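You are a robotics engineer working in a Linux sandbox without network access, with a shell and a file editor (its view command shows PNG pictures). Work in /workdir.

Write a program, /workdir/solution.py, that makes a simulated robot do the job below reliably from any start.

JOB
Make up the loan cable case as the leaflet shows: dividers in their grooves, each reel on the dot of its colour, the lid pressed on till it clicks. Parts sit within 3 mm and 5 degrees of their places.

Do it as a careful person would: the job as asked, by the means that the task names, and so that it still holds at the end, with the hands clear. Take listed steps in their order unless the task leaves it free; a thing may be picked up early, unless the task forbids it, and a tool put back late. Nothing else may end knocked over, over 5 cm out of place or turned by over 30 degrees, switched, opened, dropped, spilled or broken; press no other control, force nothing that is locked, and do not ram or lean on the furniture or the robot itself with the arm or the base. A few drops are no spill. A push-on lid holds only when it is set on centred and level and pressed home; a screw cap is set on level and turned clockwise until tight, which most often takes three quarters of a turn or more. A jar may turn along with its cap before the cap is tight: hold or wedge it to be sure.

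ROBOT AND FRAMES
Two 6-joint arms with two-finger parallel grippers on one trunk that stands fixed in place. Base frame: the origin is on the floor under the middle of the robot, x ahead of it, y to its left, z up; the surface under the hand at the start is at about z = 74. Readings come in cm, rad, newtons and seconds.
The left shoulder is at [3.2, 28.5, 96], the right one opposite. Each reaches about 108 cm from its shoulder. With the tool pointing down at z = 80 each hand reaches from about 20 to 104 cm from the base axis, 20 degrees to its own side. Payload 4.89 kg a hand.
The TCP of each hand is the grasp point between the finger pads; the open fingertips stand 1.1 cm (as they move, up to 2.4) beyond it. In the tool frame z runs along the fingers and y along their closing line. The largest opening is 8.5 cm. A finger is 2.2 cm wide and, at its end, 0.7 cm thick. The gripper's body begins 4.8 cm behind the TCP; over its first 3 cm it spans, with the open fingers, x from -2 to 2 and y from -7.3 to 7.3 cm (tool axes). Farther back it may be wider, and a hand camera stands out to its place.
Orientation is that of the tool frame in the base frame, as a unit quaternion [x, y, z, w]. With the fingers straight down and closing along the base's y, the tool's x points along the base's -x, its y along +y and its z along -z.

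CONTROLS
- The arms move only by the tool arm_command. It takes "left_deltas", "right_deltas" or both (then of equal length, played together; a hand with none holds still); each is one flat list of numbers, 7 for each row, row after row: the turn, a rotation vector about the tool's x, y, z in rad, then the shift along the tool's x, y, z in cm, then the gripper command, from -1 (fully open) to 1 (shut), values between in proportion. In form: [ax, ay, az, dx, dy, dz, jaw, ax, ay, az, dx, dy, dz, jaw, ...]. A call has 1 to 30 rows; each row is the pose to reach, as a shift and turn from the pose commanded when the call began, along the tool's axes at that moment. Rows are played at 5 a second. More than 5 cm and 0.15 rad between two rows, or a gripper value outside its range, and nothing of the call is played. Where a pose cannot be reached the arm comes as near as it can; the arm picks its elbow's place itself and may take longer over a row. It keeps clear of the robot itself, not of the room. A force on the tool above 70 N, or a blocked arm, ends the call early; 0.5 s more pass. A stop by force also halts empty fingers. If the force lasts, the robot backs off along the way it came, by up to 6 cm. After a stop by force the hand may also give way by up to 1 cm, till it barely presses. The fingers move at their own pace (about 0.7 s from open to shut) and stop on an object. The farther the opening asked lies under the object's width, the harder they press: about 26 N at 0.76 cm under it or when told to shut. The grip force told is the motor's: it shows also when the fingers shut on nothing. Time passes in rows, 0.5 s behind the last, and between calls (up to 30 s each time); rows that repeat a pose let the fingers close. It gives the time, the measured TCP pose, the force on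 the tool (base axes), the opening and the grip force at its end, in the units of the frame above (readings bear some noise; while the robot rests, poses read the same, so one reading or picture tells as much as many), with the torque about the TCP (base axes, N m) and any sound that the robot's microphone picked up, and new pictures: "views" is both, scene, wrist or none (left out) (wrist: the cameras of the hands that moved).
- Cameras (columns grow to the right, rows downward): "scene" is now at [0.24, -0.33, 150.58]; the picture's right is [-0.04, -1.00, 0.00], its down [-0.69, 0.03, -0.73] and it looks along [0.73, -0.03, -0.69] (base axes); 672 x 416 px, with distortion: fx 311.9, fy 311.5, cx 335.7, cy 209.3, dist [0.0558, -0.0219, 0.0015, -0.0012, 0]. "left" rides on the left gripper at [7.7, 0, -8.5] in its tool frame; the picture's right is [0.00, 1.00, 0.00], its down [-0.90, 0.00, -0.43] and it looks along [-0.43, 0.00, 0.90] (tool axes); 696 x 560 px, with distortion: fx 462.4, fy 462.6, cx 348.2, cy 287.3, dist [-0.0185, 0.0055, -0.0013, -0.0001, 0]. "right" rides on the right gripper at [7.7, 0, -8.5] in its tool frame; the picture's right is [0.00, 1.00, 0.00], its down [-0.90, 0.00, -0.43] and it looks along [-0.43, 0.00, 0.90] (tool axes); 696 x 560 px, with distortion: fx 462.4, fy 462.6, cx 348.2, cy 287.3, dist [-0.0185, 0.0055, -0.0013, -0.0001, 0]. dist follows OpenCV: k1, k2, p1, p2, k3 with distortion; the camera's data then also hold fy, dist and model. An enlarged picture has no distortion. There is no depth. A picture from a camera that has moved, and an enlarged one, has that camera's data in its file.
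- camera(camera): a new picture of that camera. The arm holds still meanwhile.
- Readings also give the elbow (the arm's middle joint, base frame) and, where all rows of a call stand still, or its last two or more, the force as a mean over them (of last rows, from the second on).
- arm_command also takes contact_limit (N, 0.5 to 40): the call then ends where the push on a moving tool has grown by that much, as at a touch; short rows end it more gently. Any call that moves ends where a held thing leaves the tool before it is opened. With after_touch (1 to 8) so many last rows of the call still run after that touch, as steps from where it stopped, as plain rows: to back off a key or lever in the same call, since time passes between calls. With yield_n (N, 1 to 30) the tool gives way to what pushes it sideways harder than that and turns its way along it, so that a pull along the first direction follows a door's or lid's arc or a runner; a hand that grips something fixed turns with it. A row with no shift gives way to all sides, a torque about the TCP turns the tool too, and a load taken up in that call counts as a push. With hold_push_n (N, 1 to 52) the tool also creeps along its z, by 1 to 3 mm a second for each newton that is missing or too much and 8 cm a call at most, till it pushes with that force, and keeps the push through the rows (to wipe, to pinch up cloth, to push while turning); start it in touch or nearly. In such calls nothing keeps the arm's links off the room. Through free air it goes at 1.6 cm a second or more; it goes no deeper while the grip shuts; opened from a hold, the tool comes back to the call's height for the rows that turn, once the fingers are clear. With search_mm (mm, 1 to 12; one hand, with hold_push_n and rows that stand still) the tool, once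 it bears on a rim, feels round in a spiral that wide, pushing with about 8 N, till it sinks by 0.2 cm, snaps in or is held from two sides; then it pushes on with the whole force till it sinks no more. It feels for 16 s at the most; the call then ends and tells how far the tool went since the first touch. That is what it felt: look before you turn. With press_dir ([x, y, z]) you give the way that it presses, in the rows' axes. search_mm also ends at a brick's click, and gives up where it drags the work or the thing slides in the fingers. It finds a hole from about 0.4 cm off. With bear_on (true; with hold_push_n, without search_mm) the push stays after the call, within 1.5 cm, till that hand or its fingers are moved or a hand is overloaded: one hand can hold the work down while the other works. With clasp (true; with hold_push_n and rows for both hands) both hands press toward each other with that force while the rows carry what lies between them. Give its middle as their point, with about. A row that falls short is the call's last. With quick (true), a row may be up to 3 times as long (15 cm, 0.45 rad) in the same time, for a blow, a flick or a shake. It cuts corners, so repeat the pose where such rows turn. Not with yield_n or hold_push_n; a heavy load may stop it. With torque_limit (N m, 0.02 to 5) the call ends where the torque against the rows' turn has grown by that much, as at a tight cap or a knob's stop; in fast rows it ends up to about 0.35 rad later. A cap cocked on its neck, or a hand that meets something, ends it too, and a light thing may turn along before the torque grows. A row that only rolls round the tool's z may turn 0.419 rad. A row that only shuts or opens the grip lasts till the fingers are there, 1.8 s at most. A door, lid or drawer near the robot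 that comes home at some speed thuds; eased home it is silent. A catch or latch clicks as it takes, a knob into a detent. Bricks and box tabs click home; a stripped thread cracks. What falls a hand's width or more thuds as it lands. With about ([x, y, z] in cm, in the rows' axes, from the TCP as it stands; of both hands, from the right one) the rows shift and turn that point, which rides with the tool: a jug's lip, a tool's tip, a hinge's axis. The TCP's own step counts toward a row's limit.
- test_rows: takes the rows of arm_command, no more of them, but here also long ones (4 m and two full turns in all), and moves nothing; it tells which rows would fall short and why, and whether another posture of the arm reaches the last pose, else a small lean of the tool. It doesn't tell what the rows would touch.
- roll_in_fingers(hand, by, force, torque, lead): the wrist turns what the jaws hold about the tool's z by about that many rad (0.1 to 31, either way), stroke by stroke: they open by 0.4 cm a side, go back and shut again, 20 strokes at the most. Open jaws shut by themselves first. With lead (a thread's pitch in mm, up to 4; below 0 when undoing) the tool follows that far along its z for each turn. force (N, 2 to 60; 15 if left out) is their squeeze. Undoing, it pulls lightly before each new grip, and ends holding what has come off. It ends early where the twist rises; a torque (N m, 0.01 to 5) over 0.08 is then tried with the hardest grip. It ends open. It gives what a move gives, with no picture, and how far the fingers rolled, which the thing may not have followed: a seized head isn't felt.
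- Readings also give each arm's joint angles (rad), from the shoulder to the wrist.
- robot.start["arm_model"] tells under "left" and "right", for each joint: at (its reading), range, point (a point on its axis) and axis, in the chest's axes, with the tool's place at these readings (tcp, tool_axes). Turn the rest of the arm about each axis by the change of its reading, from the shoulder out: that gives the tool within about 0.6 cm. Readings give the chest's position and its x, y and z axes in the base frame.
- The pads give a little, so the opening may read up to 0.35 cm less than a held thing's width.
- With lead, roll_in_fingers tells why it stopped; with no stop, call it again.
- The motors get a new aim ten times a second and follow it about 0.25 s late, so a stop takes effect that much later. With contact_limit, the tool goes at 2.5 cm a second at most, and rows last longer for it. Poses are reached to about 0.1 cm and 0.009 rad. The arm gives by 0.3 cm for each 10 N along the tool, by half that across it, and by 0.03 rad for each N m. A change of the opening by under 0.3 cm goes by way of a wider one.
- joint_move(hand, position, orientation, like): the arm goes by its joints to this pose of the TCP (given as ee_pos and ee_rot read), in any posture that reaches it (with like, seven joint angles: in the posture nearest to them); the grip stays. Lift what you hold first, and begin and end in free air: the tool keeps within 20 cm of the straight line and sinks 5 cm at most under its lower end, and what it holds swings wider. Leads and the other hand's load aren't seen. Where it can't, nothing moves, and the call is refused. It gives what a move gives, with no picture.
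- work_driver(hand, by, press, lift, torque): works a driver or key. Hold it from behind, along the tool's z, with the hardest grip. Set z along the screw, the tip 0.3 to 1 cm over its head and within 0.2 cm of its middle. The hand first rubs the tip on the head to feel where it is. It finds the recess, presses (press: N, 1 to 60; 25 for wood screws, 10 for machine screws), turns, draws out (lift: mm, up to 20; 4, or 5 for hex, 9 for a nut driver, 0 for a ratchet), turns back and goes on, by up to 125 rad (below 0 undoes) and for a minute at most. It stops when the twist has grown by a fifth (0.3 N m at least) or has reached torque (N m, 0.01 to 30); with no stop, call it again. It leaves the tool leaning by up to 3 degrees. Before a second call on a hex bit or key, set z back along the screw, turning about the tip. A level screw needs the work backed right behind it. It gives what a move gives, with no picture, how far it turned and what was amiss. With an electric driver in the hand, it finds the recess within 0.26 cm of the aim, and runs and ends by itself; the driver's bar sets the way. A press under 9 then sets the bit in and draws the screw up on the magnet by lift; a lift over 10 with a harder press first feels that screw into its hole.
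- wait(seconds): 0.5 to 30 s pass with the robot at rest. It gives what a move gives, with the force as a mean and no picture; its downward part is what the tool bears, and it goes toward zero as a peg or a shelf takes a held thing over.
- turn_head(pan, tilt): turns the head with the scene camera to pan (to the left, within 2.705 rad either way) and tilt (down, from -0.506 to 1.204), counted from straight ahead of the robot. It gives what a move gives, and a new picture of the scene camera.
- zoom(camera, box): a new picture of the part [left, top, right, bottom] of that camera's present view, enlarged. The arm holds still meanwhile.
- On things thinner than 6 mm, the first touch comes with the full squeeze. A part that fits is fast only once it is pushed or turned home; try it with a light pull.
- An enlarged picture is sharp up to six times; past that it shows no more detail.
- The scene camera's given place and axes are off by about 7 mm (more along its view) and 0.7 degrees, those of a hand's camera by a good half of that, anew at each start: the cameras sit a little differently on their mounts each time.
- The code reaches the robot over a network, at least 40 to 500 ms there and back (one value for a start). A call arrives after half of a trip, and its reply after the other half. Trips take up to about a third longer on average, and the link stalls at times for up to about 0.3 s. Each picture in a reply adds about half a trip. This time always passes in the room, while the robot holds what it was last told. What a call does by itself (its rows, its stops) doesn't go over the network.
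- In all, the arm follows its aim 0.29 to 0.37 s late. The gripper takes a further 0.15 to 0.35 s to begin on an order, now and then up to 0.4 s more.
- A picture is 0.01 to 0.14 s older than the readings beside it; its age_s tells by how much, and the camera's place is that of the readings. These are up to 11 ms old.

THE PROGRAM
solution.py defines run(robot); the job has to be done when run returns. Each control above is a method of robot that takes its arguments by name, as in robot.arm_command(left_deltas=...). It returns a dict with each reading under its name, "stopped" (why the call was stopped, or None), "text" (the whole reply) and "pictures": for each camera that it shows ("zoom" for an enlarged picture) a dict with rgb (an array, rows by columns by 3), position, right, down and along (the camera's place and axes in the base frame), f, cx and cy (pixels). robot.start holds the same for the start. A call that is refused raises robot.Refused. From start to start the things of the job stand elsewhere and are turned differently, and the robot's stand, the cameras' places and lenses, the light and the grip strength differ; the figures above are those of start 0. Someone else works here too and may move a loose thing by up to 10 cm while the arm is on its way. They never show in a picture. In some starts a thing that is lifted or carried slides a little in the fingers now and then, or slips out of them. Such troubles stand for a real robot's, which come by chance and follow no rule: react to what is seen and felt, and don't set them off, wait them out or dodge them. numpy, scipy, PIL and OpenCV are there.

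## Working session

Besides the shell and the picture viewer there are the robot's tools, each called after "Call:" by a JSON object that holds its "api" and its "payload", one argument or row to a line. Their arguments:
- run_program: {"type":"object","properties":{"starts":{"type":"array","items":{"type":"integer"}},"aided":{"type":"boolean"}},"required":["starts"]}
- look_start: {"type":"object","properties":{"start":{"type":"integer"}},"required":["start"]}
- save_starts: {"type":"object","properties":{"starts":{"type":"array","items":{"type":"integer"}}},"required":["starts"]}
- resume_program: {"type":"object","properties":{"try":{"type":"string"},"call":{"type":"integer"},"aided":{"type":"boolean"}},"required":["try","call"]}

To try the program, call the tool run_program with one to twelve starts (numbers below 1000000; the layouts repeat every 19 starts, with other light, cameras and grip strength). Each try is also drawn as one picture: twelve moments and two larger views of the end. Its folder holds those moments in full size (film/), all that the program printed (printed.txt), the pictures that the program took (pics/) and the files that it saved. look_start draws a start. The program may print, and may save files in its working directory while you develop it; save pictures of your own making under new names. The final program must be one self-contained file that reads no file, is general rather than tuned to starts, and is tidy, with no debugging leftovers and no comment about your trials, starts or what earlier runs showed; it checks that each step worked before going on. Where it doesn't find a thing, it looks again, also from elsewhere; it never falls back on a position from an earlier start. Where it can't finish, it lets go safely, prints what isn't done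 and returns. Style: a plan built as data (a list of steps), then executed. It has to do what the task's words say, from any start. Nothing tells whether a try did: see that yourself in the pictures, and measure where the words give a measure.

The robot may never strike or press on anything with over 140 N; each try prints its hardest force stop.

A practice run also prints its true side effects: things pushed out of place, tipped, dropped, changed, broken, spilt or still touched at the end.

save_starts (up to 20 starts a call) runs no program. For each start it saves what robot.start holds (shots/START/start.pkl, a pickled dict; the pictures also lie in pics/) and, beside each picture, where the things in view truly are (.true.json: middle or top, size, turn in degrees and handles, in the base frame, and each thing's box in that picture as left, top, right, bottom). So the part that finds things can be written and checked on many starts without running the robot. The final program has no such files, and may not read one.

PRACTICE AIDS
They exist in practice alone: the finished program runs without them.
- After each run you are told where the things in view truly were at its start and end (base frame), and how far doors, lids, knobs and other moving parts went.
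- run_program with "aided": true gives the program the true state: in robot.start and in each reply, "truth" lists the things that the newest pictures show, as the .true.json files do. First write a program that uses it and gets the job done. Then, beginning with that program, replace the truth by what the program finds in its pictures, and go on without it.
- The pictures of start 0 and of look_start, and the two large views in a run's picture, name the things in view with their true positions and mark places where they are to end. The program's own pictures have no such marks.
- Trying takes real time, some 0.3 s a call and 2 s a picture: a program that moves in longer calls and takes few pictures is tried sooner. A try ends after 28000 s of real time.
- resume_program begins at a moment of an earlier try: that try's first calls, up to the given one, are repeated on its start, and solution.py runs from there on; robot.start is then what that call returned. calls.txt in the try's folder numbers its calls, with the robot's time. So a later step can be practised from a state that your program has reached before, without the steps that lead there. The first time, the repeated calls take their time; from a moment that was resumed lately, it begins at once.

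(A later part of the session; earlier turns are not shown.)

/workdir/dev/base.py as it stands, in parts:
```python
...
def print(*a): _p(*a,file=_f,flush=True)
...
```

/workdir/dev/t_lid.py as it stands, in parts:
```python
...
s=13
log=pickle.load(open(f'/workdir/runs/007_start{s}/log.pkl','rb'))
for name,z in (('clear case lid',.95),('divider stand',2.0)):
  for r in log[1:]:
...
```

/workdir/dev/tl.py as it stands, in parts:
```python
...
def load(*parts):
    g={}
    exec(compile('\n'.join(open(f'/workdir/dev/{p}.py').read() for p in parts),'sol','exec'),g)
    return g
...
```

```bash
cd /workdir && python - <<'EOF'
import pickle,re
seen=set()
for s in (1,4):
    log=pickle.load(open(f'runs/006_start{s}/log.pkl','rb'))
    for r in log:
        st=r.get('state',r)
        if st.get('stopped'):
            k=re.sub(r'\d+','N',st['stopped'])
            if k not in seen: seen.add(k); print(st['stopped']); print(list(st.keys()))
print(log[3].keys(), log[3]['text'][:600])
EOF
grep -h "stopped" -r runs/005_start0/printed.txt runs/004_start0/printed.txt runs/002_start0/printed.txt runs/003_start5/printed.txt| cut -c1-600 | sort | uniq | head -8; sed -n 1,12p runs/006_start4/calls.txt | cut -c1-260
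```

```text
stopped in row 8 (left hand): the force on the tool changed by as much as was asked; the commanded pose now lies on the row's line, as far along as the tool got
['stopped', 'text', 'time', 'left_ee_pos', 'left_ee_rot', 'left_ft_force', 'left_ft_torque', 'left_gripper_width', 'left_finger_force', 'left_joint angles', 'left_elbow', 'right_ee_pos', 'right_ee_rot', 'right_ft_force', 'right_ft_torque', 'right_gripper_width', 'right_finger_force', 'right_joint angles', 'right_elbow', "left joints allow a turn about the tool's z of", 'chest position', 'chest axes', 'head pan, tilt', 'stopped in row 8 (left hand)', 'truth']
dict_keys(['stopped', 'text', 'taken', 'truth', 'pictures', 'state']) taken
dict_keys(['stopped', 'text', 'time', 'left_ee_pos', 'left_ee_rot', 'left_ft_force', 'left_ft_torque', 'left_gripper_width', 'left_finger_force', 'left_joint angles', 'left_elbow', 'right_ee_pos', 'right_ee_rot', 'right_ft_force', 'right_ft_torque', 'right_gripper_width', 'right_finger_force', 'right_joint angles', 'right_elbow', 'chest position', 'chest axes', 'head pan, tilt', 'truth', 'pictures', 'arm_model']) [{'name': 'loan cable case', 'centre': [84.4, -0.9, 75.8], 'size': [20.2, 13.6, 3.6], 'yaw': -102.0, 'tilt': 0, 'foot_top_z': [74.0, 77.6]}, {'name': 'yellow cable reel', 'centre': [7
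insert 17.8 l [84.45 -0.96 78.23] e [ 0.05 -0.06  0.63] [ 0.07 -0.09  0.23] F [0.1, -0.3, 1.1] w 0.28 21.9 stopped in row 15 (left hand): the force on the tool changed by as much as was asked; the commanded pose now lies on the row's line, as far along as the tool got ["stopped in row 15 (left hand): the force on the tool changed by as much as was asked; the commanded pose now lies on the row's line, as far along as the tool got"]
insert 38.5 l [83.13  2.8  78.25] e [-0.01  0.03  0.65] [ 0.09 -0.24  0.18] F [-0.1, 0.3, 1.0] w 0.27 21.3 stopped in row 15 (left hand): the force on the tool changed by as much as was asked; the commanded pose now lies on the row's line, as far along as the tool got ["stopped in row 15 (left hand): the force on the tool changed by as much as was asked; the commanded pose now lies on the row's line, as far along as the tool got"]
insert 60.1 l [75.77 -5.02 79.97] e [-6.08 -1.28  2.37] [  0.24   0.09 -25.92] F [0.1, -0.2, 2.4] w 0.01 16.1 stopped in row 10 (left hand): the force on the tool changed by as much as was asked; the commanded pose now lies on the row's line, as far along as the tool got ["stopped in row 10 (left hand): the force on the tool changed by as much as was asked; the commanded pose now lies on the row's line, as far along as the tool got"]
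over 170.2 r [ 87.69 -15.57  83.37] e [  4.96 -21.98   0.02] [ 0.57 -0.57 -0.11] F [0.9, -0.9, -1.7] w 0.01 20.7 stopped in row 8 (right hand): the held thing left the tool; the commanded pose is now the measured one ['stopped in row 8 (right hand): the held thing left the tool; the commanded pose is now the measured one']
over 53.4 l [75.7   8.6  83.46] e [-6.15 12.34 -0.04] [  0.24   0.09 -25.45] F [0.5, 1.2, 0.1] w 0.01 20.9 stopped in row 7 (left hand): the held thing left the tool; the commanded pose is now the measured one ['stopped in row 7 (left hand): the held thing left the tool; the commanded pose is now the measured one']
set 137.2 r [80.01 -6.42 78.67] e [0.05 0.2  0.52] [ 0.23 -0.57  0.23] F [-0.5, -0.6, 1.2] w 1.55 26.1 stopped in row 14 (right hand): the force on the tool changed by as much as was asked; the commanded pose now lies on the row's line, as far along as the tool got ["stopped in row 14 (right hand): the force on the tool changed by as much as was asked; the commanded pose now lies on the row's line, as far along as the tool got"]
set 155.2 r [80.54 -0.18 79.09] e [ 0.   -0.07  0.73] [ 0.36 -0.73 -0.05] F [0.1, 0.8, 1.3] w 1.55 25.1 stopped in row 14 (right hand): the force on the tool changed by as much as was asked; the commanded pose now lies on the row's line, as far along as the tool got ["stopped in row 14 (right hand): the force on the tool changed by as much as was asked; the commanded pose now lies on the row's line, as far along as the tool got"]
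1 3.7 s arm_command
2 3.8 s camera
3 5.0 s arm_command
4 7.0 s arm_command
5 9.1 s arm_command
6 9.2 s camera
7 10.5 s arm_command
8 10.7 s camera
9 13.2 s arm_command
10 13.3 s camera
11 14.7 s arm_command
12 17.9 s arm_commandgrep: runs/003_start5/printed.txt: No such file or directory
```

```bash
cd /workdir/dev && cp a_core.py old_a_core.py && cat > a_core.py <<'EOF'
"""Make up the loan cable case: dividers into their grooves, reels onto their dots, lid pressed on.

Lengths are in cm, angles in degrees unless they are rotation vectors, poses are 4x4 matrices.
Every thing is modelled by boxes and cylinders. It is found by trying many poses against the
colours in the hand cameras' pictures, and then measured by fitting the model's edges to them.
"""
from collections import namedtuple
from functools import cache, cached_property
from itertools import product

import cv2
import numpy as np
from numpy.linalg import inv, norm
from scipy.ndimage import gaussian_filter1d
from scipy.spatial.transform import Rotation

# ---------------------------------------------------------------- poses

X, Y, Z = np.eye(3)


def pose(at=(0, 0, 0), axes=np.eye(3)):
    matrix = np.eye(4)
    matrix[:3, :3], matrix[:3, 3] = axes, at
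    return matrix


def turn(axis, degrees):
    return pose(axes=Rotation.from_rotvec(np.radians(degrees) * np.asarray(axis, float)).as_matrix())


def rotvec(matrix):
    return Rotation.from_matrix(matrix[:3, :3]).as_rotvec()


def nudge(steps):
    """The pose, or poses, of a shift (first three numbers) and a rotation vector (last three)."""
    matrices = np.tile(np.eye(4), steps.shape[:-1] + (1, 1))
    matrices[..., :3, :3], matrices[..., :3, 3] = Rotation.from_rotvec(steps[..., 3:]).as_matrix(), steps[..., :3]
    return matrices


def moved(matrix, by):
    return pose(by) @ matrix


def apply(matrix, points):
    return points @ matrix[:3, :3].T + matrix[:3, 3]


def unit(vectors):
    return vectors / np.maximum(norm(vectors, axis=-1, keepdims=True), 1e-9)


def wrap(degrees):
    return (degrees + 180) % 360 - 180


def bearing(vector):
    return np.degrees(np.arctan2(vector[1], vector[0]))


def angle(a, b):
    return np.degrees(np.arccos(np.clip(a @ b, -1, 1)))


def gap(a, b):
    """Distance and angle between two poses."""
    return norm(a[:3, 3] - b[:3, 3]), np.degrees(norm(rotvec(inv(a) @ b)))


def close(a, b, distance, degrees):
    return all(np.less_equal(gap(a, b), (distance, degrees)))


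# ---------------------------------------------------------------- shapes

TABLE = 74.0
CASE_HALF, CASE_HEIGHT, WALL, FLOOR, PITCH = np.array([10.11, 6.8]), 3.6, 0.26, 0.4, 6.66
DIVIDER_HEIGHT, DIVIDER_THICKNESS, LONG, SHORT = 2.6, 0.3, 19.5, 12.9
REEL_RADIUS, REEL_BODY, REEL_HEIGHT, HUB_RADIUS = 2.88, 1.7, 2.9, 0.8
LID_HALF, LID_TOP, LID_SEAT, HANDLE_HALF, LID_HEIGHT = np.array([10.45, 7.15]), 0.95, 2.9, (3.5, 0.6), 2.6
DOTS = {"white": (1, 1), "green": (0, 1), "yellow": (-1, 1), "red": (1, -1), "orange": (0, -1), "blue": (-1, -1)}
SAME, REVERSED = np.eye(4), turn(Z, 180)

Piece = namedtuple("Piece", "round centre half paint")
Patches = namedtuple("Patches", "points normals areas paints")


def box(x, y, z, paint):
    """A box; each extent is a (from, to) pair or a half width about zero."""
    spans = np.array([sorted(s) if np.ndim(s) else (-s, s) for s in (x, y, z)], float)
    return Piece(False, spans.mean(1), np.diff(spans)[:, 0] / 2, paint)


def disc(radius, z, paint, at=(0, 0)):
    return Piece(True, np.array([*at, np.mean(z)]), np.array([radius, radius, (z[1] - z[0]) / 2]), paint)


class Shape:
    """A rigid set of painted boxes and upright cylinders.

    `hues` are the paints by which it is found, `traced` those whose outlines are measured,
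    and `twins` the turns after which it looks nearly the same.
    """

    def __init__(self, pieces, hues=(), traced=(), twins=(SAME,)):
        self.pieces, self.hues, self.traced, self.twins = pieces, hues, traced, twins
        self.round, self.centre, self.half, self.paint = map(np.array, zip(*pieces))
        self.low, self.high = (self.centre - self.half).min(0), (self.centre + self.half).max(0)
        self.middle, self.radius = (self.low + self.high) / 2, norm(self.high - self.low) / 2
        self.corners = np.array(list(product(*zip(self.low, self.high))))

    def cast(self, origin, rays):
        """Depth and paint of the first piece along each ray."""
        start, rays = origin - self.centre, np.where(abs(rays) < 1e-9, 1e-9, rays)
        enter, leave = -np.inf, np.inf
        for k in range(3):
            middle, reach = -start[:, k] / rays[:, k, None], self.half[:, k] / abs(rays[:, k, None])
            enter, leave = np.maximum(enter, middle - reach), np.minimum(leave, middle + reach)
        if self.round.any():
            flat, start, radius = rays[:, :2], start[self.round, :2], self.half[self.round, 0]
            a = (flat ** 2).sum(1, keepdims=True)
            middle = -flat @ start.T / a
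            square = middle ** 2 - ((start ** 2).sum(1) - radius ** 2) / a
            reach = np.where(square > 0, np.sqrt(abs(square)), -1)
            enter[:, self.round] = np.maximum(enter[:, self.round], middle - reach)
            leave[:, self.round] = np.minimum(leave[:, self.round], middle + reach)
        enter[(enter > leave) | (enter < 0)] = np.inf
        return enter.min(1), self.paint[enter.argmin(1)]

    def distances(self, points):
        """Distance of each point from each piece; below zero inside it."""
        offset = points[:, None] - self.centre
        excess = abs(offset) - self.half
        excess[:, self.round, 0] = norm(offset[:, self.round, :2], axis=2) - self.half[self.round, 0]
        excess[:, self.round, 1] = -np.inf
        return norm(np.maximum(excess, 0), axis=2) + np.minimum(excess.max(2), 0)

    def wires(self, spacing, paints):
        """Points along the edges of the pieces with these paints, with their tangents and paints."""
        found = []
        for piece in (piece for piece in self.pieces if piece.paint in paints):
            levels = (1,) if piece.half[2] < 0.03 else (-1, 1)
            if piece.round:
                count = max(20, int(2 * np.pi * piece.half[0] / spacing))
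                for level, a in product(levels, np.linspace(0, 2 * np.pi, count, endpoint=False)):
                    found.append((piece.centre + piece.half * (np.cos(a), np.sin(a), level),
                                  (-np.sin(a), np.cos(a), 0), piece.paint))
                continue
            for along in range(len(levels) + 1):
                count = int(np.ceil(2 * piece.half[along] / spacing))
                spots = [(-1, 1), (-1, 1), levels]
                spots[along] = (np.arange(count) + 0.5) * 2 / count - 1
                found += [(piece.centre + piece.half * s, np.eye(3)[along], piece.paint) for s in product(*spots)]
        return tuple(map(np.array, zip(*found)))

    @cached_property
    def edges(self):
        return self.wires(0.3 if self.radius > 5 else 0.2, self.traced)

    @cached_property
    def skin(self):
        """Points that stand for the shape when it is tested against others."""
        return self.wires(0.4, self.paint)[0]

    @cached_property
    def patches(self):
        """Small patches of the surface in the shape's hues."""
        points = np.random.default_rng(0).uniform(self.low - 0.1, self.high + 0.1, (40000, 3))
        points = points[abs(self.distances(points).min(1) - 0.05) < 0.05]
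        paints = self.paint[self.distances(points).argmin(1)]
        area = np.prod(self.high - self.low + 0.2) / 40000 / 0.1
        found = []
        for paint in self.hues:
            some = points[paints == paint][:max(12, 140 // len(self.hues))]
            slopes = [self.distances(some + d).min(1) - self.distances(some - d).min(1) for d in np.eye(3) * 1e-3]
            found.append((some, unit(np.transpose(slopes)),
                          np.full(len(some), area * (paints == paint).sum() / len(some)), np.full(len(some), paint)))
        return Patches(*map(np.concatenate, zip(*found)))


def frame(half, width, z, paint):
    """Four bars round a rectangle."""
    return ([box((s * half[0], s * (half[0] - width)), half[1], z, paint) for s in (-1, 1)]
            + [box(half[0] - width, (s * half[1], s * (half[1] - width)), z, paint) for s in (-1, 1)])


def cell(colour):
    return np.array(DOTS[colour]) * (PITCH, PITCH / 2)


def case_shape():
    pieces = frame(CASE_HALF, WALL, (0, CASE_HEIGHT - 0.01), "wall")
    pieces += frame(CASE_HALF, WALL, (CASE_HEIGHT - 0.01, CASE_HEIGHT), "rim")
    pieces.append(box(*(CASE_HALF - WALL), (0, FLOOR), "grey"))
    for colour in DOTS:
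        pieces += [disc(1.34, (FLOOR, FLOOR + 0.02), "outline", cell(colour)),
                   disc(1.2, (FLOOR, FLOOR + 0.03), colour, cell(colour))]
    return Shape(pieces, ("grey", *DOTS), ("rim", "outline"), (SAME, REVERSED))


def divider_shape(length, notches, notched_edge):
    """A plate along x with z up and its origin in the middle, notched from the top (1) or bottom (-1)."""
    cuts = [-length / 2, *(x + s * 0.22 for x in notches for s in (-1, 1)), length / 2]
    y, z = DIVIDER_THICKNESS / 2, DIVIDER_HEIGHT / 2
    pieces = [box(span, y, z, "olive") for span in zip(cuts[::2], cuts[1::2])]
    pieces += [box((x - 0.22, x + 0.22), y, (0, -notched_edge * z), "olive") for x in notches]
    return Shape(pieces, ("olive",), ("olive",), (SAME, turn(X, 180)))


def reel_shape(colour):
    """A coil round a hub, with both plugs on top pointing along -x."""
    pieces = [disc(REEL_RADIUS, (0, 0.25), "dark"), disc(2.86, (0.25, 1.25), colour),
              disc(2.13, (0.25, 1.26), "dark"), disc(HUB_RADIUS, (1.25, REEL_HEIGHT), "dark")]
    for side, half in ((1, 0.52), (-1, 0.42)):
        y = (side * 1.43 - half, side * 1.43 + half)
        pieces += [box((-0.38, 1.2), y, (1.25, REEL_BODY - 0.05), colour), box((-1.2, -0.38), y, (1.25, 1.6), "metal"),
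                   box((1.2, 2.1), (side * 0.6, side * 1.6), (1.25, 1.55), "vague")]
    return Shape(pieces, (colour, "dark"), (colour,), [turn(Z, spin) for spin in range(0, 360, 15)])


CASE = case_shape()
LONG_DIVIDER = divider_shape(LONG, (-PITCH / 2, PITCH / 2), 1)
SHORT_DIVIDER = divider_shape(SHORT, (0,), -1)
LID = Shape([box(*LID_HALF, (0, LID_TOP), "clear"), box(*HANDLE_HALF, (LID_TOP, LID_HEIGHT), "olive")],
            ("olive",), ("clear", "olive"))
STAND = Shape([box(6, 6, (0, 1.2), "wood")]
              + [box(6, (y + s * 0.25, y + s * 0.9), (1.2, 2), "wood") for y in (-4.5, 0, 4.5) for s in (-1, 1)],
              ("wood",), ("wood",), [turn(Z, spin) for spin in range(0, 360, 90)])


def tip_length(opening):
    """How far the fingertips stand beyond the TCP."""
    return float(np.interp(opening, (0, 2, 3, 4.3, 6.4, 7.5, 8.5), (2.4, 2.38, 2.32, 2.2, 1.8, 1.5, 1.1)))


@cache
def hand_shape(opening):
    tip, inner = tip_length(opening), opening / 2
    pieces = [box(3.8, 4.4, (-16, -7), "vague"), disc(5.5, (-30, -16), "vague"),
              box((3.8, 10), 2.5, (-12, -8.8), "vague")]
    for s in (-1, 1):
        pieces += [box(1.1, (s * inner, s * (inner + 0.7)), (tip - 3.8, tip), "vague"),
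                   box(1.1, (s * (inner + 0.7), s * (inner + 1.3)), (tip - 3.8, tip - 1.3), "vague"),
                   box(1.6, (s * (inner + 0.1), s * (inner + 2.4)), (tip - 6, tip - 3.8), "vague"),
                   box(2, (s * 0.6, s * (inner / 3 + 5.9)), (-9, tip - 6), "vague")]
    return Shape(pieces)


class Thing:
    """A shape and where it is believed to be. A thing with a host rides with that host."""

    def __init__(self, name, shape, at=None, upright=False):
        self.name, self.shape, self.local, self.upright, self.host = name, shape, at, upright, None

    @property
    def pose(self):
        return self.local if self.host is None else self.host.pose @ self.local

    @pose.setter
    def pose(self, matrix):
        self.local = matrix if self.host is None else inv(self.host.pose) @ matrix

    @property
    def middle(self):
        return apply(self.pose, self.shape.middle)

    def ride(self, host):
        matrix, self.host = self.pose, host
        self.pose = matrix

    def at(self, matrix):
        """The same thing, imagined at another pose."""
        return Thing(self.name, self.shape, matrix)

    def heights(self):
        return apply(self.pose, self.shape.skin)[:, 2]


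def clearance(movers, obstacles, limit=1.0):
    """The least distance between two groups of things, if it is under the limit."""
    least = limit
    for a, b in product(movers, obstacles):
        if norm(a.middle - b.middle) < a.shape.radius + b.shape.radius + limit:
            for p, q in ((a, b), (b, a)):
                points = apply(inv(q.pose) @ p.pose, p.shape.skin)
                points = points[((points > q.shape.low - least) & (points < q.shape.high + least)).all(1)]
                least = q.shape.distances(points).min(initial=least)
    return least


# ---------------------------------------------------------------- pictures

TABLE_TINT = np.array([1.105, 1.0, 0.89])
# paint: windows of hue (degrees), saturation and brightness, from the logarithms of the colour ratios
PALETTE = {
    "red": ((-20, 24), (0.4, 9), (-1.8, 9)),
    "orange": ((32, 69), (0.72, 9), (-0.75, 9)),
    "yellow": ((72, 94), (0.8, 9), (-1.2, 9)),
    "green": ((130, 170), (0.5, 9), (-1.8, 9)),
    "blue": ((205, 262), (0.33, 9), (-1.8, 9)),
    "olive": ((80, 140), (0.16, 0.8), (-1.9, 0.6)),
    "wood": ((36, 72), (0.33, 1.3), (-2.2, 0.9)),
    "white": (None, (-9, 0.11), (0.25, 9)),
    "grey": (None, (-9, 0.085), (-0.3, 9)),
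    "dark": (None, (-9, 0.35), (-9, -0.25)),
}
# paints that tell less than others, since much else looks like them
FAINT = {"grey": 0.15, "dark": 0.5, "wood": 0.5}
# paints that are told from their surroundings by being brighter (1) or darker (-1)
CONTRAST = {"rim": 1, "clear": 1, "white": 1, "outline": -1}


def window(values, span, softness):
    return np.clip(np.minimum(values - span[0], span[1] - values) / softness + 0.5, 0, 1)


def lattice(low, high, step):
    """Pixels on a square grid, row after row."""
    u, v = np.meshgrid(*(np.arange(a, b, step) for a, b in zip(low, high)))
    return np.stack([u, v], -1)


class View:
    """One picture with its camera, which sits at `mount` on a `carrier` pose. `hands` may hide things in it."""

    def __init__(self, picture, carrier, mount, hands, balance=None):
        self.rgb = picture["rgb"].astype(np.float32)
        self.size = np.array(self.rgb.shape[1::-1])
        self.focal = np.array([picture["f"], picture["fy"]])
        self.middle = np.array([picture["cx"], picture["cy"]])
        self.lens = picture["dist"]
        self.carrier, self.pose, self.hands, self.masks = carrier, carrier @ mount, hands, {}
        self.balance = self.table_colour() / TABLE_TINT if balance is None else balance

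    def distort(self, x, y):
        k1, k2, p1, p2, k3 = self.lens
        r = np.minimum(x * x + y * y, 2)
        gain = 1 + r * (k1 + r * (k2 + r * k3)) + 2 * (p1 * y + p2 * x)
        return np.stack([x * gain + p2 * r, y * gain + p1 * r], -1)

    def pixels(self, local):
        """Pixels of points that are given in the camera's own frame."""
        depth = np.maximum(local[..., 2], 0.5)
        return self.distort(*np.clip([local[..., 0] / depth, local[..., 1] / depth], -3, 3)) * self.focal + self.middle

    def project(self, points):
        return self.pixels(apply(inv(self.pose), points))

    def rays(self, pixels):
        """Directions through pixels, scaled to one unit of depth."""
        xy = wanted = (pixels - self.middle) / self.focal
        for _ in range(2):
            xy = xy + wanted - self.distort(*xy.T)
        return np.column_stack([xy, np.ones(len(xy))]) @ self.pose[:3, :3].T

    def at_height(self, pixels, height):
        rays = self.rays(pixels)
        return self.pose[:3, 3] + rays * ((height - self.pose[2, 3]) / np.minimum(rays[:, 2], -1e-3))[:, None]

    def inside(self, pixels, margin=1):
        return ((pixels > margin) & (pixels < self.size - 1 - margin)).all(-1)

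    def cast(self, pixels, things):
        """Depth, paint and index of the first of these things, or of the hands, behind each pixel."""
        rays = self.rays(pixels)
        depth, paint, index = np.full(len(rays), np.inf), np.full(len(rays), "", "U8"), np.full(len(rays), -1)
        directions = unit(rays)
        for i, thing in enumerate(things + self.hands):
            sight, back = thing.middle - self.pose[:3, 3], inv(thing.pose)
            near = np.flatnonzero(sight @ sight - (directions @ sight) ** 2 < thing.shape.radius ** 2)
            if len(near):
                hit, painted = thing.shape.cast(apply(back, self.pose[:3, 3]), rays[near] @ back[:3, :3].T)
                first = hit < depth[near]
                depth[near[first]], paint[near[first]], index[near[first]] = hit[first], painted[first], i
        return depth, paint, index

    def table_colour(self):
        pixels = self.project(np.array(list(product(np.arange(66, 100), np.arange(-45, 45), [TABLE]))))
        u, v = pixels[self.inside(pixels)].astype(int).T
        colours = self.rgb[v, u]
        warm = colours[:, 0] / (colours[:, 2] + 1)
        colours = colours[(colours.mean(1) > 0.6 * np.median(colours)) & (warm > np.percentile(warm, 25))]
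        return np.median(colours, 0) + 3

    @cached_property
    def colour(self):
        """Hue, saturation and brightness of every pixel, relative to the table."""
        red, green, blue = cv2.split(np.log((cv2.GaussianBlur(self.rgb, (0, 0), 0.8) + 3) / self.balance))
        hue = (np.degrees(np.arctan2(green - blue, red - green)) + 60) % 360 - 60
        return hue, np.hypot(red - green, green - blue), np.maximum(np.maximum(red, green), blue)

    def mask(self, paint):
        """How well each pixel matches a paint, from 0 to 1."""
        if paint not in self.masks:
            (hue, saturation, brightness), (hues, saturations, brightnesses) = self.colour, PALETTE[paint]
            match = window(saturation, saturations, 0.07) * window(brightness, brightnesses, 0.2)
            self.masks[paint] = (match * window(hue, hues, 8) if hues else match).astype(np.float32)
        return self.masks[paint]


# ---------------------------------------------------------------- measuring by edges

Marks = namedtuple("Marks", "points pixels normals weights")
Fit = namedtuple("Fit", "support count error")


def visible_edges(view, members, others):
    """Points of the members' outlines that this view should show: place, pixel, outward normal and paint."""
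    found = []
    for i, member in enumerate(members):
        points, tangents, paints = member.shape.edges
        points, tangents = apply(member.pose, points), tangents @ member.pose[:3, :3].T
        pixels = view.project(points)
        along = unit(view.project(points + 0.01 * tangents) - pixels)
        seen = view.inside(pixels, 5)
        points, pixels, paints, normals = points[seen], pixels[seen], paints[seen], along[seen, ::-1] * (1, -1)
        depth = apply(inv(view.pose), points)[:, 2]
        own, background = [], []
        for sign in (-1, 1):
            hit, paint, index = view.cast(pixels + sign * 1.5 * normals, members + others)
            own.append((paint == paints) & (index == i) & (abs(hit - depth) < 1))
            background.append((paint != paints) & (hit > depth - 0.4) & (paint != "vague")
                              & ((paints != "clear") | (index < 0)))
        forward, backward = own[0] & background[1], own[1] & background[0]
        normals[backward] *= -1
        keep = forward | backward
        found.append((points[keep], pixels[keep], normals[keep], paints[keep]))
    return tuple(map(np.concatenate, zip(*found)))


def find_marks(view, members, others, reach):
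    """For each expected outline point, the matching edge in the picture within `reach` cm."""
    points, pixels, normals, paints = visible_edges(view, members, others)
    if not len(points):
        return Marks(points, pixels, normals, np.zeros(0))
    span = np.maximum(reach * view.focal[0] / norm(points - view.pose[:3, 3], axis=1), 2.5)
    steps = np.arange(-np.ceil(span.max()) - 3, np.ceil(span.max()) + 3.1, 0.5)
    spots = pixels[:, None] + normals[:, None] * steps[:, None]
    beside = normals[:, None, ::-1] * (1, -1)

    def profile(image, rows):
        maps = [(spots[rows] + k * beside[rows]).astype(np.float32) for k in (-1, 0, 1)]
        return sum(cv2.remap(image, m, None, cv2.INTER_LINEAR, borderMode=cv2.BORDER_REPLICATE) for m in maps) / 3

    slope = gaussian_filter1d(profile(view.rgb, slice(None)) / view.balance, 1.4, axis=1, order=1) * 2
    strength = np.zeros(slope.shape[:2])
    for paint in set(paints):
        rows = paints == paint
        if paint in CONTRAST:
            strength[rows] = np.maximum(-CONTRAST[paint] * slope[rows].mean(2), 0)
        else:
            drop = -gaussian_filter1d(profile(view.mask(paint), rows), 4, axis=1, order=1) * 10
            strength[rows] = norm(slope[rows], axis=2) * np.clip(2 * drop - 0.4, 0, 1)
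    peak = (strength >= np.roll(strength, 1, 1)) & (strength > np.roll(strength, -1, 1))
    score = np.sqrt(strength) * peak * np.maximum(1 - (steps / span[:, None]) ** 2, 0)
    rows, best = np.arange(len(points)), np.clip(score.argmax(1), 1, len(steps) - 2)
    before, top, after = (strength[rows, best + k] for k in (-1, 0, 1))
    offset = steps[best] + 0.25 * np.clip((after - before) / np.maximum(2 * top - before - after, 1e-6), -1, 1)
    weights = np.clip(top / 0.025 - 0.3, 0, 1) * (score[rows, best] > 0)
    return Marks(points, pixels + normals * offset[:, None], normals, weights)


def misfit(view, marks, change, camera):
    """How far each mark lies from its outline point, in pixels, once that has moved by `change`."""
    return ((view.pixels(apply(inv(camera) @ change, marks.points)) - marks.pixels) * marks.normals).sum(1)


def solve(residuals, weights, prior, freedom, scale):
    """Robust least squares for a small step; `prior` and `freedom` say where it is expected."""
    step = np.zeros(len(freedom))
    base = residuals(step)
    jacobian = np.column_stack([(residuals(d) - base) / 1e-4 for d in np.eye(len(step)) * 1e-4])
    for _ in range(8):
        # Neighbouring edge points share their errors, so each counts as a fraction of a reading.
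        trust = 0.25 * weights / (1 + ((base + jacobian @ step) / scale) ** 2) ** 2
        normal = jacobian.T @ (jacobian * trust[:, None]) + np.diag(freedom ** -2.0)
        step = np.linalg.solve(normal, prior / freedom ** 2 - jacobian.T @ (trust * base))
    return step, np.sqrt(np.diag(inv(normal)))


def spread(shift, degrees, upright=False):
    """Expected errors of a pose along and about its own axes. An upright thing neither rises nor leans."""
    return np.repeat([shift, np.radians(degrees)], 3) * ((1, 1, 1e-5, 1e-5, 1e-5, 1) if upright else 1)


def fit(members, views, others, shift=0.6, degrees=6, reaches=(0.6, 0.35, 0.2, 0.12)):
    """Move the first member, with those that ride on it, till their edges lie on the pictures' edges."""
    thing = members[0]
    start, freedom = thing.pose, spread(shift, degrees, thing.upright)
    for reach in reaches:
        marks, now = [find_marks(view, members, others, reach) for view in views], thing.pose
        weights = np.concatenate([m.weights for m in marks])
        if weights.sum() < 8:
            return Fit(0, 0, freedom)

        def residuals(step):
            change = now @ nudge(step) @ inv(now)
            return np.concatenate([misfit(view, m, change, view.pose) for view, m in zip(views, marks)])

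        back = inv(now) @ start
        step, error = solve(residuals, weights, np.r_[back[:3, 3], rotvec(back)], freedom, 1 + 14 * reach)
        thing.pose = now @ nudge(step)
    scales = np.concatenate([view.focal[0] / norm(m.points - view.pose[:3, 3], axis=1) for view, m in zip(views, marks)])
    agreeing = (weights * (abs(residuals(step)) < np.maximum(1.5, 0.09 * scales))).sum()
    return Fit(agreeing / len(weights), agreeing, error)


def calibrate(views, mount, case, others):
    """Find how a camera really sits on its hand, from views of the case out of several directions."""
    start, freedom = mount, np.r_[spread(0.5, 0.8), spread(3, 10, upright=True)]
    for reach in (0.9, 0.7, 0.4, 0.2, 0.12, 0.12):
        marks, now = [find_marks(view, [case], others, reach) for view in views], case.pose
        weights = np.concatenate([m.weights for m in marks])

        def residuals(step):
            seat, change = mount @ nudge(step[:6]), now @ nudge(step[6:]) @ inv(now)
            return np.concatenate([misfit(view, m, change, view.carrier @ seat) for view, m in zip(views, marks)])

        back = inv(mount) @ start
        step, _ = solve(residuals, weights, np.r_[back[:3, 3], rotvec(back), np.zeros(6)], freedom, 1 + 14 * reach)
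        agreeing = weights * (abs(residuals(step)) < 1.5)
        mount, case.pose = mount @ nudge(step[:6]), now @ nudge(step[6:])
        for view in views:
            view.pose = view.carrier @ mount
    shares = np.split(agreeing, np.cumsum([len(m.weights) for m in marks])[:-1])
    return mount, min(share.sum() / max(len(share), 1) for share in shares)


# ---------------------------------------------------------------- finding by colour

RANDOM = np.random.default_rng(0)
COARSE = 3


def likeness(members, views, others):
    """How well the pixels that the members should cover match their paints: the share and the balance in cm²."""
    matched = covered = 0.0
    corners = np.vstack([apply(member.pose, member.shape.corners) for member in members])
    for view in views:
        outline = view.project(corners)
        low, high = np.clip([outline.min(0), outline.max(0)], 0, view.size - 1).astype(int)
        step = int(np.sqrt(np.prod(high - low) / (500 * members[0].shape.radius))) + 1
        pixels = lattice(low, high, step).reshape(-1, 2)
        depth, paints, index = view.cast(pixels, members + others)
        for paint in {hue for member in members for hue in member.shape.hues}:
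            mine = (paints == paint) & (index < len(members))
            areas = (step * depth[mine] / view.focal[0]) ** 2 * FAINT.get(paint, 1)
            matched += areas @ view.mask(paint)[pixels[mine, 1], pixels[mine, 0]]
            covered += areas.sum()
    return matched / max(covered, 1), 2 * matched - covered


def choose_twin(members, views, others):
    """Of the poses in which the first member looks nearly the same, take the one that matches best."""
    thing, start = members[0], members[0].pose

    def balance(twin):
        thing.pose = start @ twin
        return likeness(members, views, others)[1]

    thing.pose = start @ max(thing.shape.twins, key=balance)


def group_patches(members):
    """The members' patches in the frame of the first one, without those that riders cover."""
    found = []
    for member in members:
        points, normals, areas, paints = member.shape.patches
        local, keep = inv(members[0].pose) @ member.pose, np.ones(len(points), bool)
        for other in (other for other in members if other is not member):
            keep &= other.shape.distances(apply(inv(other.pose) @ member.pose, points)).min(1) > 0.1
        keep &= (normals @ local[2, :3] > -0.5) | (not members[0].upright)
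        found.append((apply(local, points[keep]), normals[keep] @ local[:3, :3].T,
                      areas[keep] * [FAINT.get(paint, 1) for paint in paints[keep]], paints[keep]))
    return Patches(*map(np.concatenate, zip(*found)))


class Evidence:
    """What a view says for and against each paint, on a coarse grid, given the things already known."""

    def __init__(self, view, paints, others):
        grid = lattice((1, 1), view.size, COARSE)
        self.view, self.grid = view, grid.reshape(-1, 2)
        depth, known, _ = (a.reshape(grid.shape[:2]) for a in view.cast(self.grid, others))
        self.depth = np.where(known == "clear", np.inf, depth)
        gains = [cv2.blur(2 * view.mask(paint) - 1, (COARSE, COARSE))[1::COARSE, 1::COARSE] for paint in paints]
        explained = [cv2.dilate(np.uint8(known == paint), np.ones((3, 3))) for paint in paints]
        self.gains = np.where(explained, np.minimum(gains, 0), gains)

    def score(self, poses, patches, kinds):
        poses = inv(self.view.pose) @ poses
        turns = poses[:, :3, :3].transpose(0, 2, 1)
        points = patches.points @ turns + poses[:, None, :3, 3]
        facing = -np.einsum("ijk,ijk->ij", patches.normals @ turns, points)
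        pixels, depth = self.view.pixels(points), np.maximum(points[..., 2], 3)
        u, v = np.moveaxis(np.clip(pixels / COARSE, 0, np.array(self.depth.shape[::-1]) - 1).astype(int), -1, 0)
        seen = self.view.inside(pixels) & (facing > 0) & (depth < self.depth[v, u] + 0.3)
        scale = (self.view.pose[2, 3] - TABLE) ** 2
        return (self.gains[kinds, v, u] * seen * facing / depth ** 3) @ patches.areas * scale


def first_guesses(evidence, patches, kinds, thing, count):
    """Poses that each put some patch behind some pixel of that patch's paint."""
    guesses = []
    for e in evidence:
        gains = e.gains.reshape(len(e.gains), -1)
        usable = (gains > 0.5).any(1)[kinds] & ~np.isin(patches.paints, ("grey", "dark"))
        if not usable.any():
            continue
        chosen = RANDOM.choice(np.flatnonzero(usable), count // len(evidence))
        pixels = np.zeros((len(chosen), 2))
        for kind in set(kinds[chosen]):
            pixels[kinds[chosen] == kind] = RANDOM.choice(e.grid[gains[kind] > 0.5], (kinds[chosen] == kind).sum())
        tumbled, raised = (RANDOM.random((2, len(chosen))) < 0.5) & (not thing.upright)
        angles = RANDOM.uniform(-180, 180, (len(chosen), 3)) * np.where(tumbled[:, None], (1, 0.08, 1), (1, 0, 0))
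        poses = np.tile(SAME, (len(chosen), 1, 1))
        poses[:, :3, :3] = Rotation.from_euler("ZYX", angles, degrees=True).as_matrix()
        offsets = np.einsum("ijk,ik->ij", poses[:, :3, :3], patches.points[chosen])
        lowest = (poses[:, 2, :3] @ thing.shape.corners.T).min(1)
        heights = TABLE + offsets[:, 2] - lowest + raised * RANDOM.uniform(-0.5, 4, len(chosen))
        poses[:, :3, 3] = e.view.at_height(pixels, heights) - offsets
        guesses.append(poses)
    return np.concatenate(guesses) if guesses else np.zeros((0, 4, 4))


def candidates(members, views, others, count):
    """The few poses of the first member that best explain the pictures' colours, by climbing from many guesses."""
    thing, patches = members[0], group_patches(members)
    paints, kinds = np.unique(patches.paints, return_inverse=True)
    evidence = [Evidence(view, paints, others) for view in views]

    def score(poses):
        height = poses[:, 2, :3] @ thing.shape.middle + poses[:, 2, 3] - TABLE
        chunks = np.array_split(poses, len(poses) // 300 + 1)
        total = np.concatenate([sum(e.score(chunk, patches, kinds) for e in evidence) for chunk in chunks])
        return np.where((height > -0.3) & (height < 8), total, -np.inf)

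    poses = first_guesses(evidence, patches, kinds, thing, count)
    if not len(poses):
        return []
    scores, centre = score(poses), pose(thing.shape.middle)
    for keep, size in zip(np.geomspace(48, 6, 16).astype(int), np.geomspace(1, 0.15, 16)):
        poses = poses[np.argsort(-scores)[:keep]]
        steps = RANDOM.normal(size=(len(poses), 30, 6)) * (RANDOM.random((len(poses), 30, 6)) < 0.6)
        steps[:, 0] = 0
        extent = thing.shape.high - thing.shape.low
        levers = np.sqrt(extent @ extent - extent ** 2) / 2
        steps *= size * spread(1, np.degrees(1), thing.upright) / np.r_[1, 1, 1, levers]
        brood = poses[:, None] @ centre @ nudge(steps.reshape(-1, 6)).reshape(-1, 30, 4, 4) @ inv(centre)
        marks = score(brood.reshape(-1, 4, 4)).reshape(-1, 30)
        poses, scores = brood[np.arange(len(brood)), marks.argmax(1)], marks.max(1)
    found = []
    for i in np.argsort(-scores):
        if scores[i] > max(0.6 * scores.max(), 0) and not any(close(poses[i], other, 0.7, 12) for other in found):
            found.append(poses[i])
    return found[:4]


def measure(members, views, others):
    """Fit the first member to the pictures near where it is believed to be. Gives its merit, 0 if it is not there."""
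    thing, start = members[0], members[0].pose
    result = fit(members, views, others)
    if result.support > 0.3 and len(thing.shape.twins) > 1:
        before = thing.pose
        choose_twin(members, views, others)
        if not close(before, thing.pose, 0.1, 1):
            result = fit(members, views, others)
    share, balance = likeness(members, views, others)
    NOTE("measure", thing.name, result.support, result.count, share, balance)  # DEV
    if result.support > 0.55 and result.count > 40 and share > 0.7:
        return balance * result.support
    thing.pose = start
    return 0


def search(members, views, others):
    """Look for the first member anywhere in the pictures."""
    thing, start, found = members[0], members[0].pose, []
    thing.pose = SAME
    for guess in candidates(members, views, others, 3000 if thing.upright else 6000):
        thing.pose = guess
        found.append((measure(members, views, others), thing.pose))
    merit, best = max(found, key=lambda pair: pair[0], default=(0, None))
    thing.pose = best if merit else start
    return merit > 0
EOF
cat > tl.py <<'EOF'
# test library for offline work
import sys,pickle,time,json
import numpy as np, cv2
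np.set_printoptions(precision=2,suppress=True,linewidth=200)
NOTES=[]
def load(*parts):
    g={'NOTE':lambda *a: NOTES.append(a)}
    for p in parts: exec(compile(open(f'/workdir/dev/{p}.py').read(),f'/workdir/dev/{p}.py','exec'),g)
    return g
def save(n,im): cv2.imwrite('/workdir/pics/'+n+'.png',np.ascontiguousarray(np.clip(im,0,255).astype(np.uint8)[...,::-1]) if im.ndim==3 else im)
def grid(ims,cols):
    ims=list(ims)
    while len(ims)%cols: ims.append(ims[0]*0)
    return np.vstack([np.hstack(ims[i:i+cols]) for i in range(0,len(ims),cols)])
def ortho(view,P,w,h,res):
    u,v=np.meshgrid(np.arange(-w/2,w/2+1e-6,res),np.arange(h/2,-h/2-1e-6,-res))
    pts=np.stack([u,v,0*u],-1).reshape(-1,3)@P[:3,:3].T+P[:3,3]
    uv=view.project(pts).reshape(u.shape+(2,)).astype(np.float32)
    return cv2.remap(view.rgb,uv[...,0],uv[...,1],cv2.INTER_CUBIC)
def draw(G,view,members,others,scale=2,crop=None,reach=.12):
    im=np.clip(view.rgb*110/view.balance,0,255).astype(np.uint8); im=cv2.resize(im,None,fx=scale,fy=scale,interpolation=cv2.INTER_CUBIC)
    m=G['find_marks'](view,members,others,reach); p=view.project(m.points)
    for a,b,w in zip(p,m.pixels,m.weights):
        ok=w>.5 and np.linalg.norm(a-b)<1.5
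        cv2.circle(im,tuple(np.round((a+.5)*scale-.5).astype(int)),1,(0,255,255) if ok else (255,0,255),-1)
    if crop:
        c=(view.project(members[0].middle)*scale).astype(int); im=cv2.getRectSubPix(im,crop,tuple(map(float,c)))
    return im
def fmt(n): return ' '.join('%.2f'%x if isinstance(x,float) else str(x) for x in n)
EOF
cat > t_s.py <<'EOF'
from tl import *
G=load('a_core'); globals().update(G)
MOUNT=pose((7.69,0,-8.45),Rotation.from_euler('xyz',(-25.5,0,90),degrees=True).as_matrix())
def ee(r,h): return pose(r[h+'_ee_pos'],Rotation.from_quat(r[h+'_ee_rot']).as_matrix())
def V(r,h,m,b=None): return View(r['pictures'][h],ee(r,h),m,[Thing('hand',hand_shape(round(r[h+'_gripper_width'],1)),ee(r,h))],b)
def rep(th,t,t0,ok):
    print('  ',th.name,ok,'%.1fs'%(time.time()-t0),*([] if th.pose is None else [th.middle-t['centre'],'yaw %.1f'%wrap(bearing(th.pose[:,0])-t['yaw']),'tilt %.1f'%angle(th.pose[:3,2],Z)]),' | '.join(fmt(n[2:]) for n in NOTES)); NOTES.clear()
for s in (9,10,11,13):
    log=pickle.load(open(f'/workdir/runs/007_start{s}/log.pkl','rb'))
    T={t['name']:t for t in log[0]['truth']}
    print(s); M={};B={}
    for h in ('left','right'):
        views=[V(r,h,MOUNT) for r in log[1:] if r['tag']=='cal' and h in r['pictures']]
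        B[h]=np.median([v.balance for v in views],0)
        case=Thing('case',CASE,upright=True); t0=time.time(); ok=search([case],views[:1],[]); rep(case,T['loan cable case'],t0,ok)
        M[h],sup=calibrate(views,MOUNT,case,[]); rep(case,T['loan cable case'],t0,sup)
    views=[V(r,'left',M['left'],B['left']) for r in log[1:] if r['tag']=='divider stand'][::2]
    stand=Thing('stand',STAND,SAME,True); ds=[Thing('div',sh,pose((0,y,2.5))) for sh,y in ((LONG_DIVIDER,4.5),(SHORT_DIVIDER,0),(SHORT_DIVIDER,-4.5))]
    for d in ds: d.ride(stand)
    t0=time.time(); ok=search([stand]+ds,views,[case]); rep(stand,T['divider stand'],t0,ok)
    lv=[V(r,'left',M['left'],B['left']) for r in log[1:] if r['tag']=='clear case lid'][::2]
    lid=Thing('lid',LID); t0=time.time(); ok=search([lid],lv,[case,stand]+ds); rep(lid,T['clear case lid'],t0,ok)
    for d in ds:
        t=min([t for t in log[0]['truth'] if t['name'].endswith('divider')],key=lambda t:norm(d.middle-t['centre']))
        oth=[case,stand]+[x for x in ds if x is not d]+([lid] if ok else [])
        t0=time.time(); k=measure([d],views,oth); rep(d,t,t0,k>0)
        t0=time.time(); k=search([d],views,oth); rep(d,t,t0,k)
    for c in DOTS:
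        n=c+' cable reel'; rv=[V(r,'right',M['right'],B['right']) for r in log[1:] if r['tag']==n]
        if not rv: continue
        th=Thing(c,reel_shape(c)); t0=time.time(); ok=search([th],rv,[case]); rep(th,[t for r in log[1:] if r['tag']==n for t in r['truth'] if t['name']==n][-1],t0,ok)
EOF
python t_s.py
```

```text
9
   case True 0.3s [0.25 0.15 0.  ] yaw 0.5 tilt 0.0 0.74 442.00 0.94 43.63
   case 0.9910012138480672 0.5s [ 0.01 -0.    0.  ] yaw 0.3 tilt 0.0 
   case True 0.2s [ 0.07 -0.23  0.  ] yaw 0.2 tilt 0.0 1.00 600.00 0.98 47.33
   case 0.9839149433173787 0.3s [ 0.03 -0.03  0.  ] yaw 0.3 tilt 0.0 
   stand True 1.0s [-0.    0.02  0.  ] yaw 0.2 tilt 0.0 0.92 1035.78 0.93 161.79
   lid True 0.5s [ 0.03  0.03 -0.14] yaw 179.8 tilt 0.3 0.51 366.15 0.86 15.05 | 0.93 668.00 0.93 19.87 | 0.39 283.64 0.95 20.05
   div True 0.0s [ 0.04 -0.01  0.03] yaw 0.3 tilt 1.6 0.96 258.51 0.91 43.97
   div True 0.5s [ 0.04 -0.01  0.03] yaw -179.7 tilt 1.7 0.96 258.52 0.91 43.91 | 0.95 257.52 0.91 43.91
   div True 0.0s [-0.    0.03  0.04] yaw 0.1 tilt 1.3 0.94 145.46 0.83 17.49
   div True 0.5s [0.01 0.02 0.04] yaw 0.1 tilt 1.8 0.94 146.30 0.83 17.51 | 0.94 146.29 0.83 17.52 | 0.93 144.50 0.83 17.54
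   div True 0.0s [ 0.07 -0.05 -0.  ] yaw 0.1 tilt 0.6 0.97 159.59 0.89 14.57
   div True 0.5s [ 0.07 -0.06  0.  ] yaw 0.1 tilt 0.8 0.97 159.93 0.88 14.33 | 0.97 160.00 0.89 14.38 | 0.69 156.79 0.89 13.10
   white False 0.6s 0.26 35.17 0.64 4.52 | 0.19 23.34 0.67 5.32 | 0.45 49.49 0.72 5.94 | 0.28 50.52 0.72 8.21
   green True 0.5s [ 0.11 -0.06  0.21] yaw 4.5 tilt 6.0 0.89 239.00 0.93 28.76
   yellow True 0.8s [ 0.02 -0.02  0.15] yaw 1.1 tilt 2.6 0.93 286.00 0.94 30.48 | 0.94 287.00 0.94 30.57 | 0.94 287.00 0.94 30.50
   red True 0.7s [0.07 0.03 0.18] yaw 0.1 tilt 3.5 0.98 284.00 0.96 31.54 | 0.99 270.00 0.96 31.58 | 0.99 287.00 0.96 31.47
   orange True 0.6s [ 0.02 -0.05  0.16] yaw 1.8 tilt 2.7 0.96 273.00 0.94 29.92
   blue True 0.5s [ 0.02 -0.04  0.23] yaw 1.2 tilt 1.4 0.86 238.00 0.96 31.03
10
   case False 0.2s 0.51 304.88 0.92 41.78Traceback (most recent call last):
  File "/workdir/dev/t_s.py", line 16, in <module>
    M[h],sup=calibrate(views,MOUNT,case,[]); rep(case,T['loan cable case'],t0,sup)
             ~~~~~~~~~^^^^^^^^^^^^^^^^^^^^^
  File "/workdir/dev/a_core.py", line 514, in calibrate
    marks, now = [find_marks(view, [case], others, reach) for view in views], case.pose
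                  ~~~~~~~~~~^^^^^^^^^^^^^^^^^^^^^^^^^^^^^
  File "/workdir/dev/a_core.py", line 435, in find_marks
    points, pixels, normals, paints = visible_edges(view, members, others)
                                      ~~~~~~~~~~~~~^^^^^^^^^^^^^^^^^^^^^^^
  File "/workdir/dev/a_core.py", line 414, in visible_edges
    points, tangents = apply(member.pose, points), tangents @ member.pose[:3, :3].T
                       ~~~~~^^^^^^^^^^^^^^^^^^^^^
  File "/workdir/dev/a_core.py", line 48, in apply
    return points @ matrix[:3, :3].T + matrix[:3, 3]
                    ~~~~~~^^^^^^^^
TypeError: 'NoneType' object is not subscriptable
```

```bash
cd /workdir/dev && cat > t_dim.py <<'EOF'
from tl import *
G=load('a_core'); globals().update(G)
MOUNT=pose((7.69,0,-8.45),Rotation.from_euler('xyz',(-25.5,0,90),degrees=True).as_matrix())
def ee(r,h): return pose(r[h+'_ee_pos'],Rotation.from_quat(r[h+'_ee_rot']).as_matrix())
def V(r,h,m,b=None): return View(r['pictures'][h],ee(r,h),m,[Thing('hand',hand_shape(round(r[h+'_gripper_width'],1)),ee(r,h))],b)
def data():
  D=[]
  for s in (9,10,11,13):
    log=pickle.load(open(f'/workdir/runs/007_start{s}/log.pkl','rb'))
    T={t['name']:t for t in log[0]['truth']}; M={};B={}
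    for h in ('left','right'):
        views=[V(r,h,MOUNT) for r in log[1:] if r['tag']=='cal' and h in r['pictures']]
        B[h]=np.median([v.balance for v in views],0); t=T['loan cable case']
        case=Thing('case',CASE,pose((*t['centre'][:2],74))@turn(Z,t['yaw']),upright=True)
        M[h],sup=calibrate(views,MOUNT,case,[])
    for n in T:
        rs=[r for r in log[1:] if r['tag']==n]
        if not rs: continue
        h='right' if 'reel' in n else 'left'
        t=[t for t in rs[-1]['truth'] if t['name']==n][0]
        D.append((s,n,[V(r,h,M[h],B[h]) for r in rs],pose((*t['centre'][:2],74))@turn(Z,t['yaw']),case))
  return D
if __name__=='__main__':
  D=data()
  from collections import defaultdict
  for kind in ('reel','lid'):
    R=defaultdict(list); ims=[]
    for s,n,views,P,case in D:
        if kind not in n: continue
        th=Thing(n,reel_shape(n.split()[0]) if kind=='reel' else LID,P,True)
        f=fit([th],views,[case],reaches=(.2,.2,.12))
        for v in views:
            m=find_marks(v,[th],[case],.2); loc=apply(inv(th.pose),m.points)
            res=-misfit(v,m,SAME,v.pose)*norm(m.points-v.pose[:3,3],axis=1)/462
            # sensitivity to height
            dz=((v.project(m.points+[0,0,.01])-v.project(m.points))*m.normals).sum(1)/.01*norm(m.points-v.pose[:3,3],axis=1)/462
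            for l,r,d,w in zip(loc,res,dz,m.weights):
                if w<.5: continue
                if kind=='reel':
                    rad=round(np.hypot(*l[:2]),2)
                    k=('r',rad,round(l[2],2)) if rad in (2.86,2.13) else ('plug',round(l[1],2) if round(abs(l[1]),2) in (.91,1.95,1.01,1.85) else 'x%.2f'%l[0] if round(l[0],2) in (-.38,1.2) else '?',round(l[2],2))
                else: k=('h' if abs(l[0])<4 and abs(l[1])<1 else 'c','x' if round(abs(l[0]),2) in (3.5,10.45) else 'y',round(l[2],2))
                R[k].append((r,d))
            if s==9 or 'white' in n or kind=='lid': ims.append(draw(G,v,[th],[case],2 if kind=='reel' else 1,(400,400) if kind=='reel' else (500,400)))
    for k,v in sorted(R.items(),key=str):
        if len(v)<40: continue
        v=np.array(v); A=np.c_[np.ones(len(v)),v[:,1]]; w=np.ones(len(v))
        for _ in range(5):
            c=np.linalg.lstsq(A*w[:,None],v[:,0]*w,rcond=None)[0]; e=v[:,0]-A@c; w=1/np.sqrt(1+(e/.04)**2)
        print(kind,k,len(v),'median out %.3f'%np.median(v[:,0]),'out %.3f dz %.3f'%tuple(c),'mad %.3f'%np.median(abs(e)),'dzrange',np.percentile(v[:,1],[10,90]))
    save(kind,grid(ims[:16],4))
EOF
python t_dim.py
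```

```text
reel ('plug', 'x-0.38', np.float64(1.25)) 182 median out 0.004 out 0.005 dz 0.154 mad 0.014 dzrange [-0.15  0.13]
reel ('plug', 'x-0.38', np.float64(1.65)) 466 median out 0.006 out 0.006 dz -0.008 mad 0.023 dzrange [-0.31  0.45]
reel ('plug', np.float64(-1.01), np.float64(1.25)) 183 median out 0.037 out 0.060 dz 0.265 mad 0.027 dzrange [-0.28  0.11]
reel ('plug', np.float64(-1.01), np.float64(1.65)) 226 median out 0.065 out 0.056 dz 0.074 mad 0.018 dzrange [-0.09  0.39]
reel ('plug', np.float64(-1.85), np.float64(1.25)) 175 median out -0.083 out -0.035 dz 0.326 mad 0.021 dzrange [-0.34  0.12]
reel ('plug', np.float64(-1.85), np.float64(1.65)) 160 median out -0.043 out -0.037 dz -0.047 mad 0.017 dzrange [-0.06  0.3 ]
reel ('plug', np.float64(0.91), np.float64(1.25)) 160 median out 0.002 out 0.003 dz 0.280 mad 0.023 dzrange [-0.44  0.13]
reel ('plug', np.float64(0.91), np.float64(1.65)) 212 median out -0.004 out 0.003 dz -0.051 mad 0.021 dzrange [-0.06  0.47]
reel ('r', np.float64(2.86), np.float64(0.25)) 1474 median out -0.034 out -0.003 dz 0.243 mad 0.025 dzrange [-0.29  0.02]
reel ('r', np.float64(2.86), np.float64(1.25)) 3346 median out 0.008 out -0.007 dz 0.067 mad 0.028 dzrange [-0.01  0.54]
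lid ('c', 'x', np.float64(0.0)) 256 median out 0.049 out 0.056 dz 0.417 mad 0.009 dzrange [-0.15  0.05]
lid ('c', 'x', np.float64(0.83)) 40 median out 0.037 out 0.059 dz -16076572.715 mad 0.027 dzrange [-0.  0.]
lid ('c', 'x', np.float64(0.95)) 1101 median out -0.056 out 0.053 dz -0.223 mad 0.015 dzrange [0.   0.77]
lid ('c', 'y', np.float64(0.0)) 734 median out -0.011 out -0.005 dz 0.037 mad 0.013 dzrange [-0.33 -0.11]
lid ('c', 'y', np.float64(0.95)) 990 median out -0.095 out 0.029 dz -0.189 mad 0.017 dzrange [0.13 0.74]
lid ('h', 'x', np.float64(2.6)) 67 median out -0.081 out -0.019 dz -0.161 mad 0.022 dzrange [0.02 0.62]
lid ('h', 'y', np.float64(0.95)) 286 median out -0.083 out 0.027 dz 0.247 mad 0.014 dzrange [-0.53 -0.33]
lid ('h', 'y', np.float64(2.6)) 289 median out 0.018 out 0.111 dz -0.187 mad 0.010 dzrange [0.4 0.6]
```

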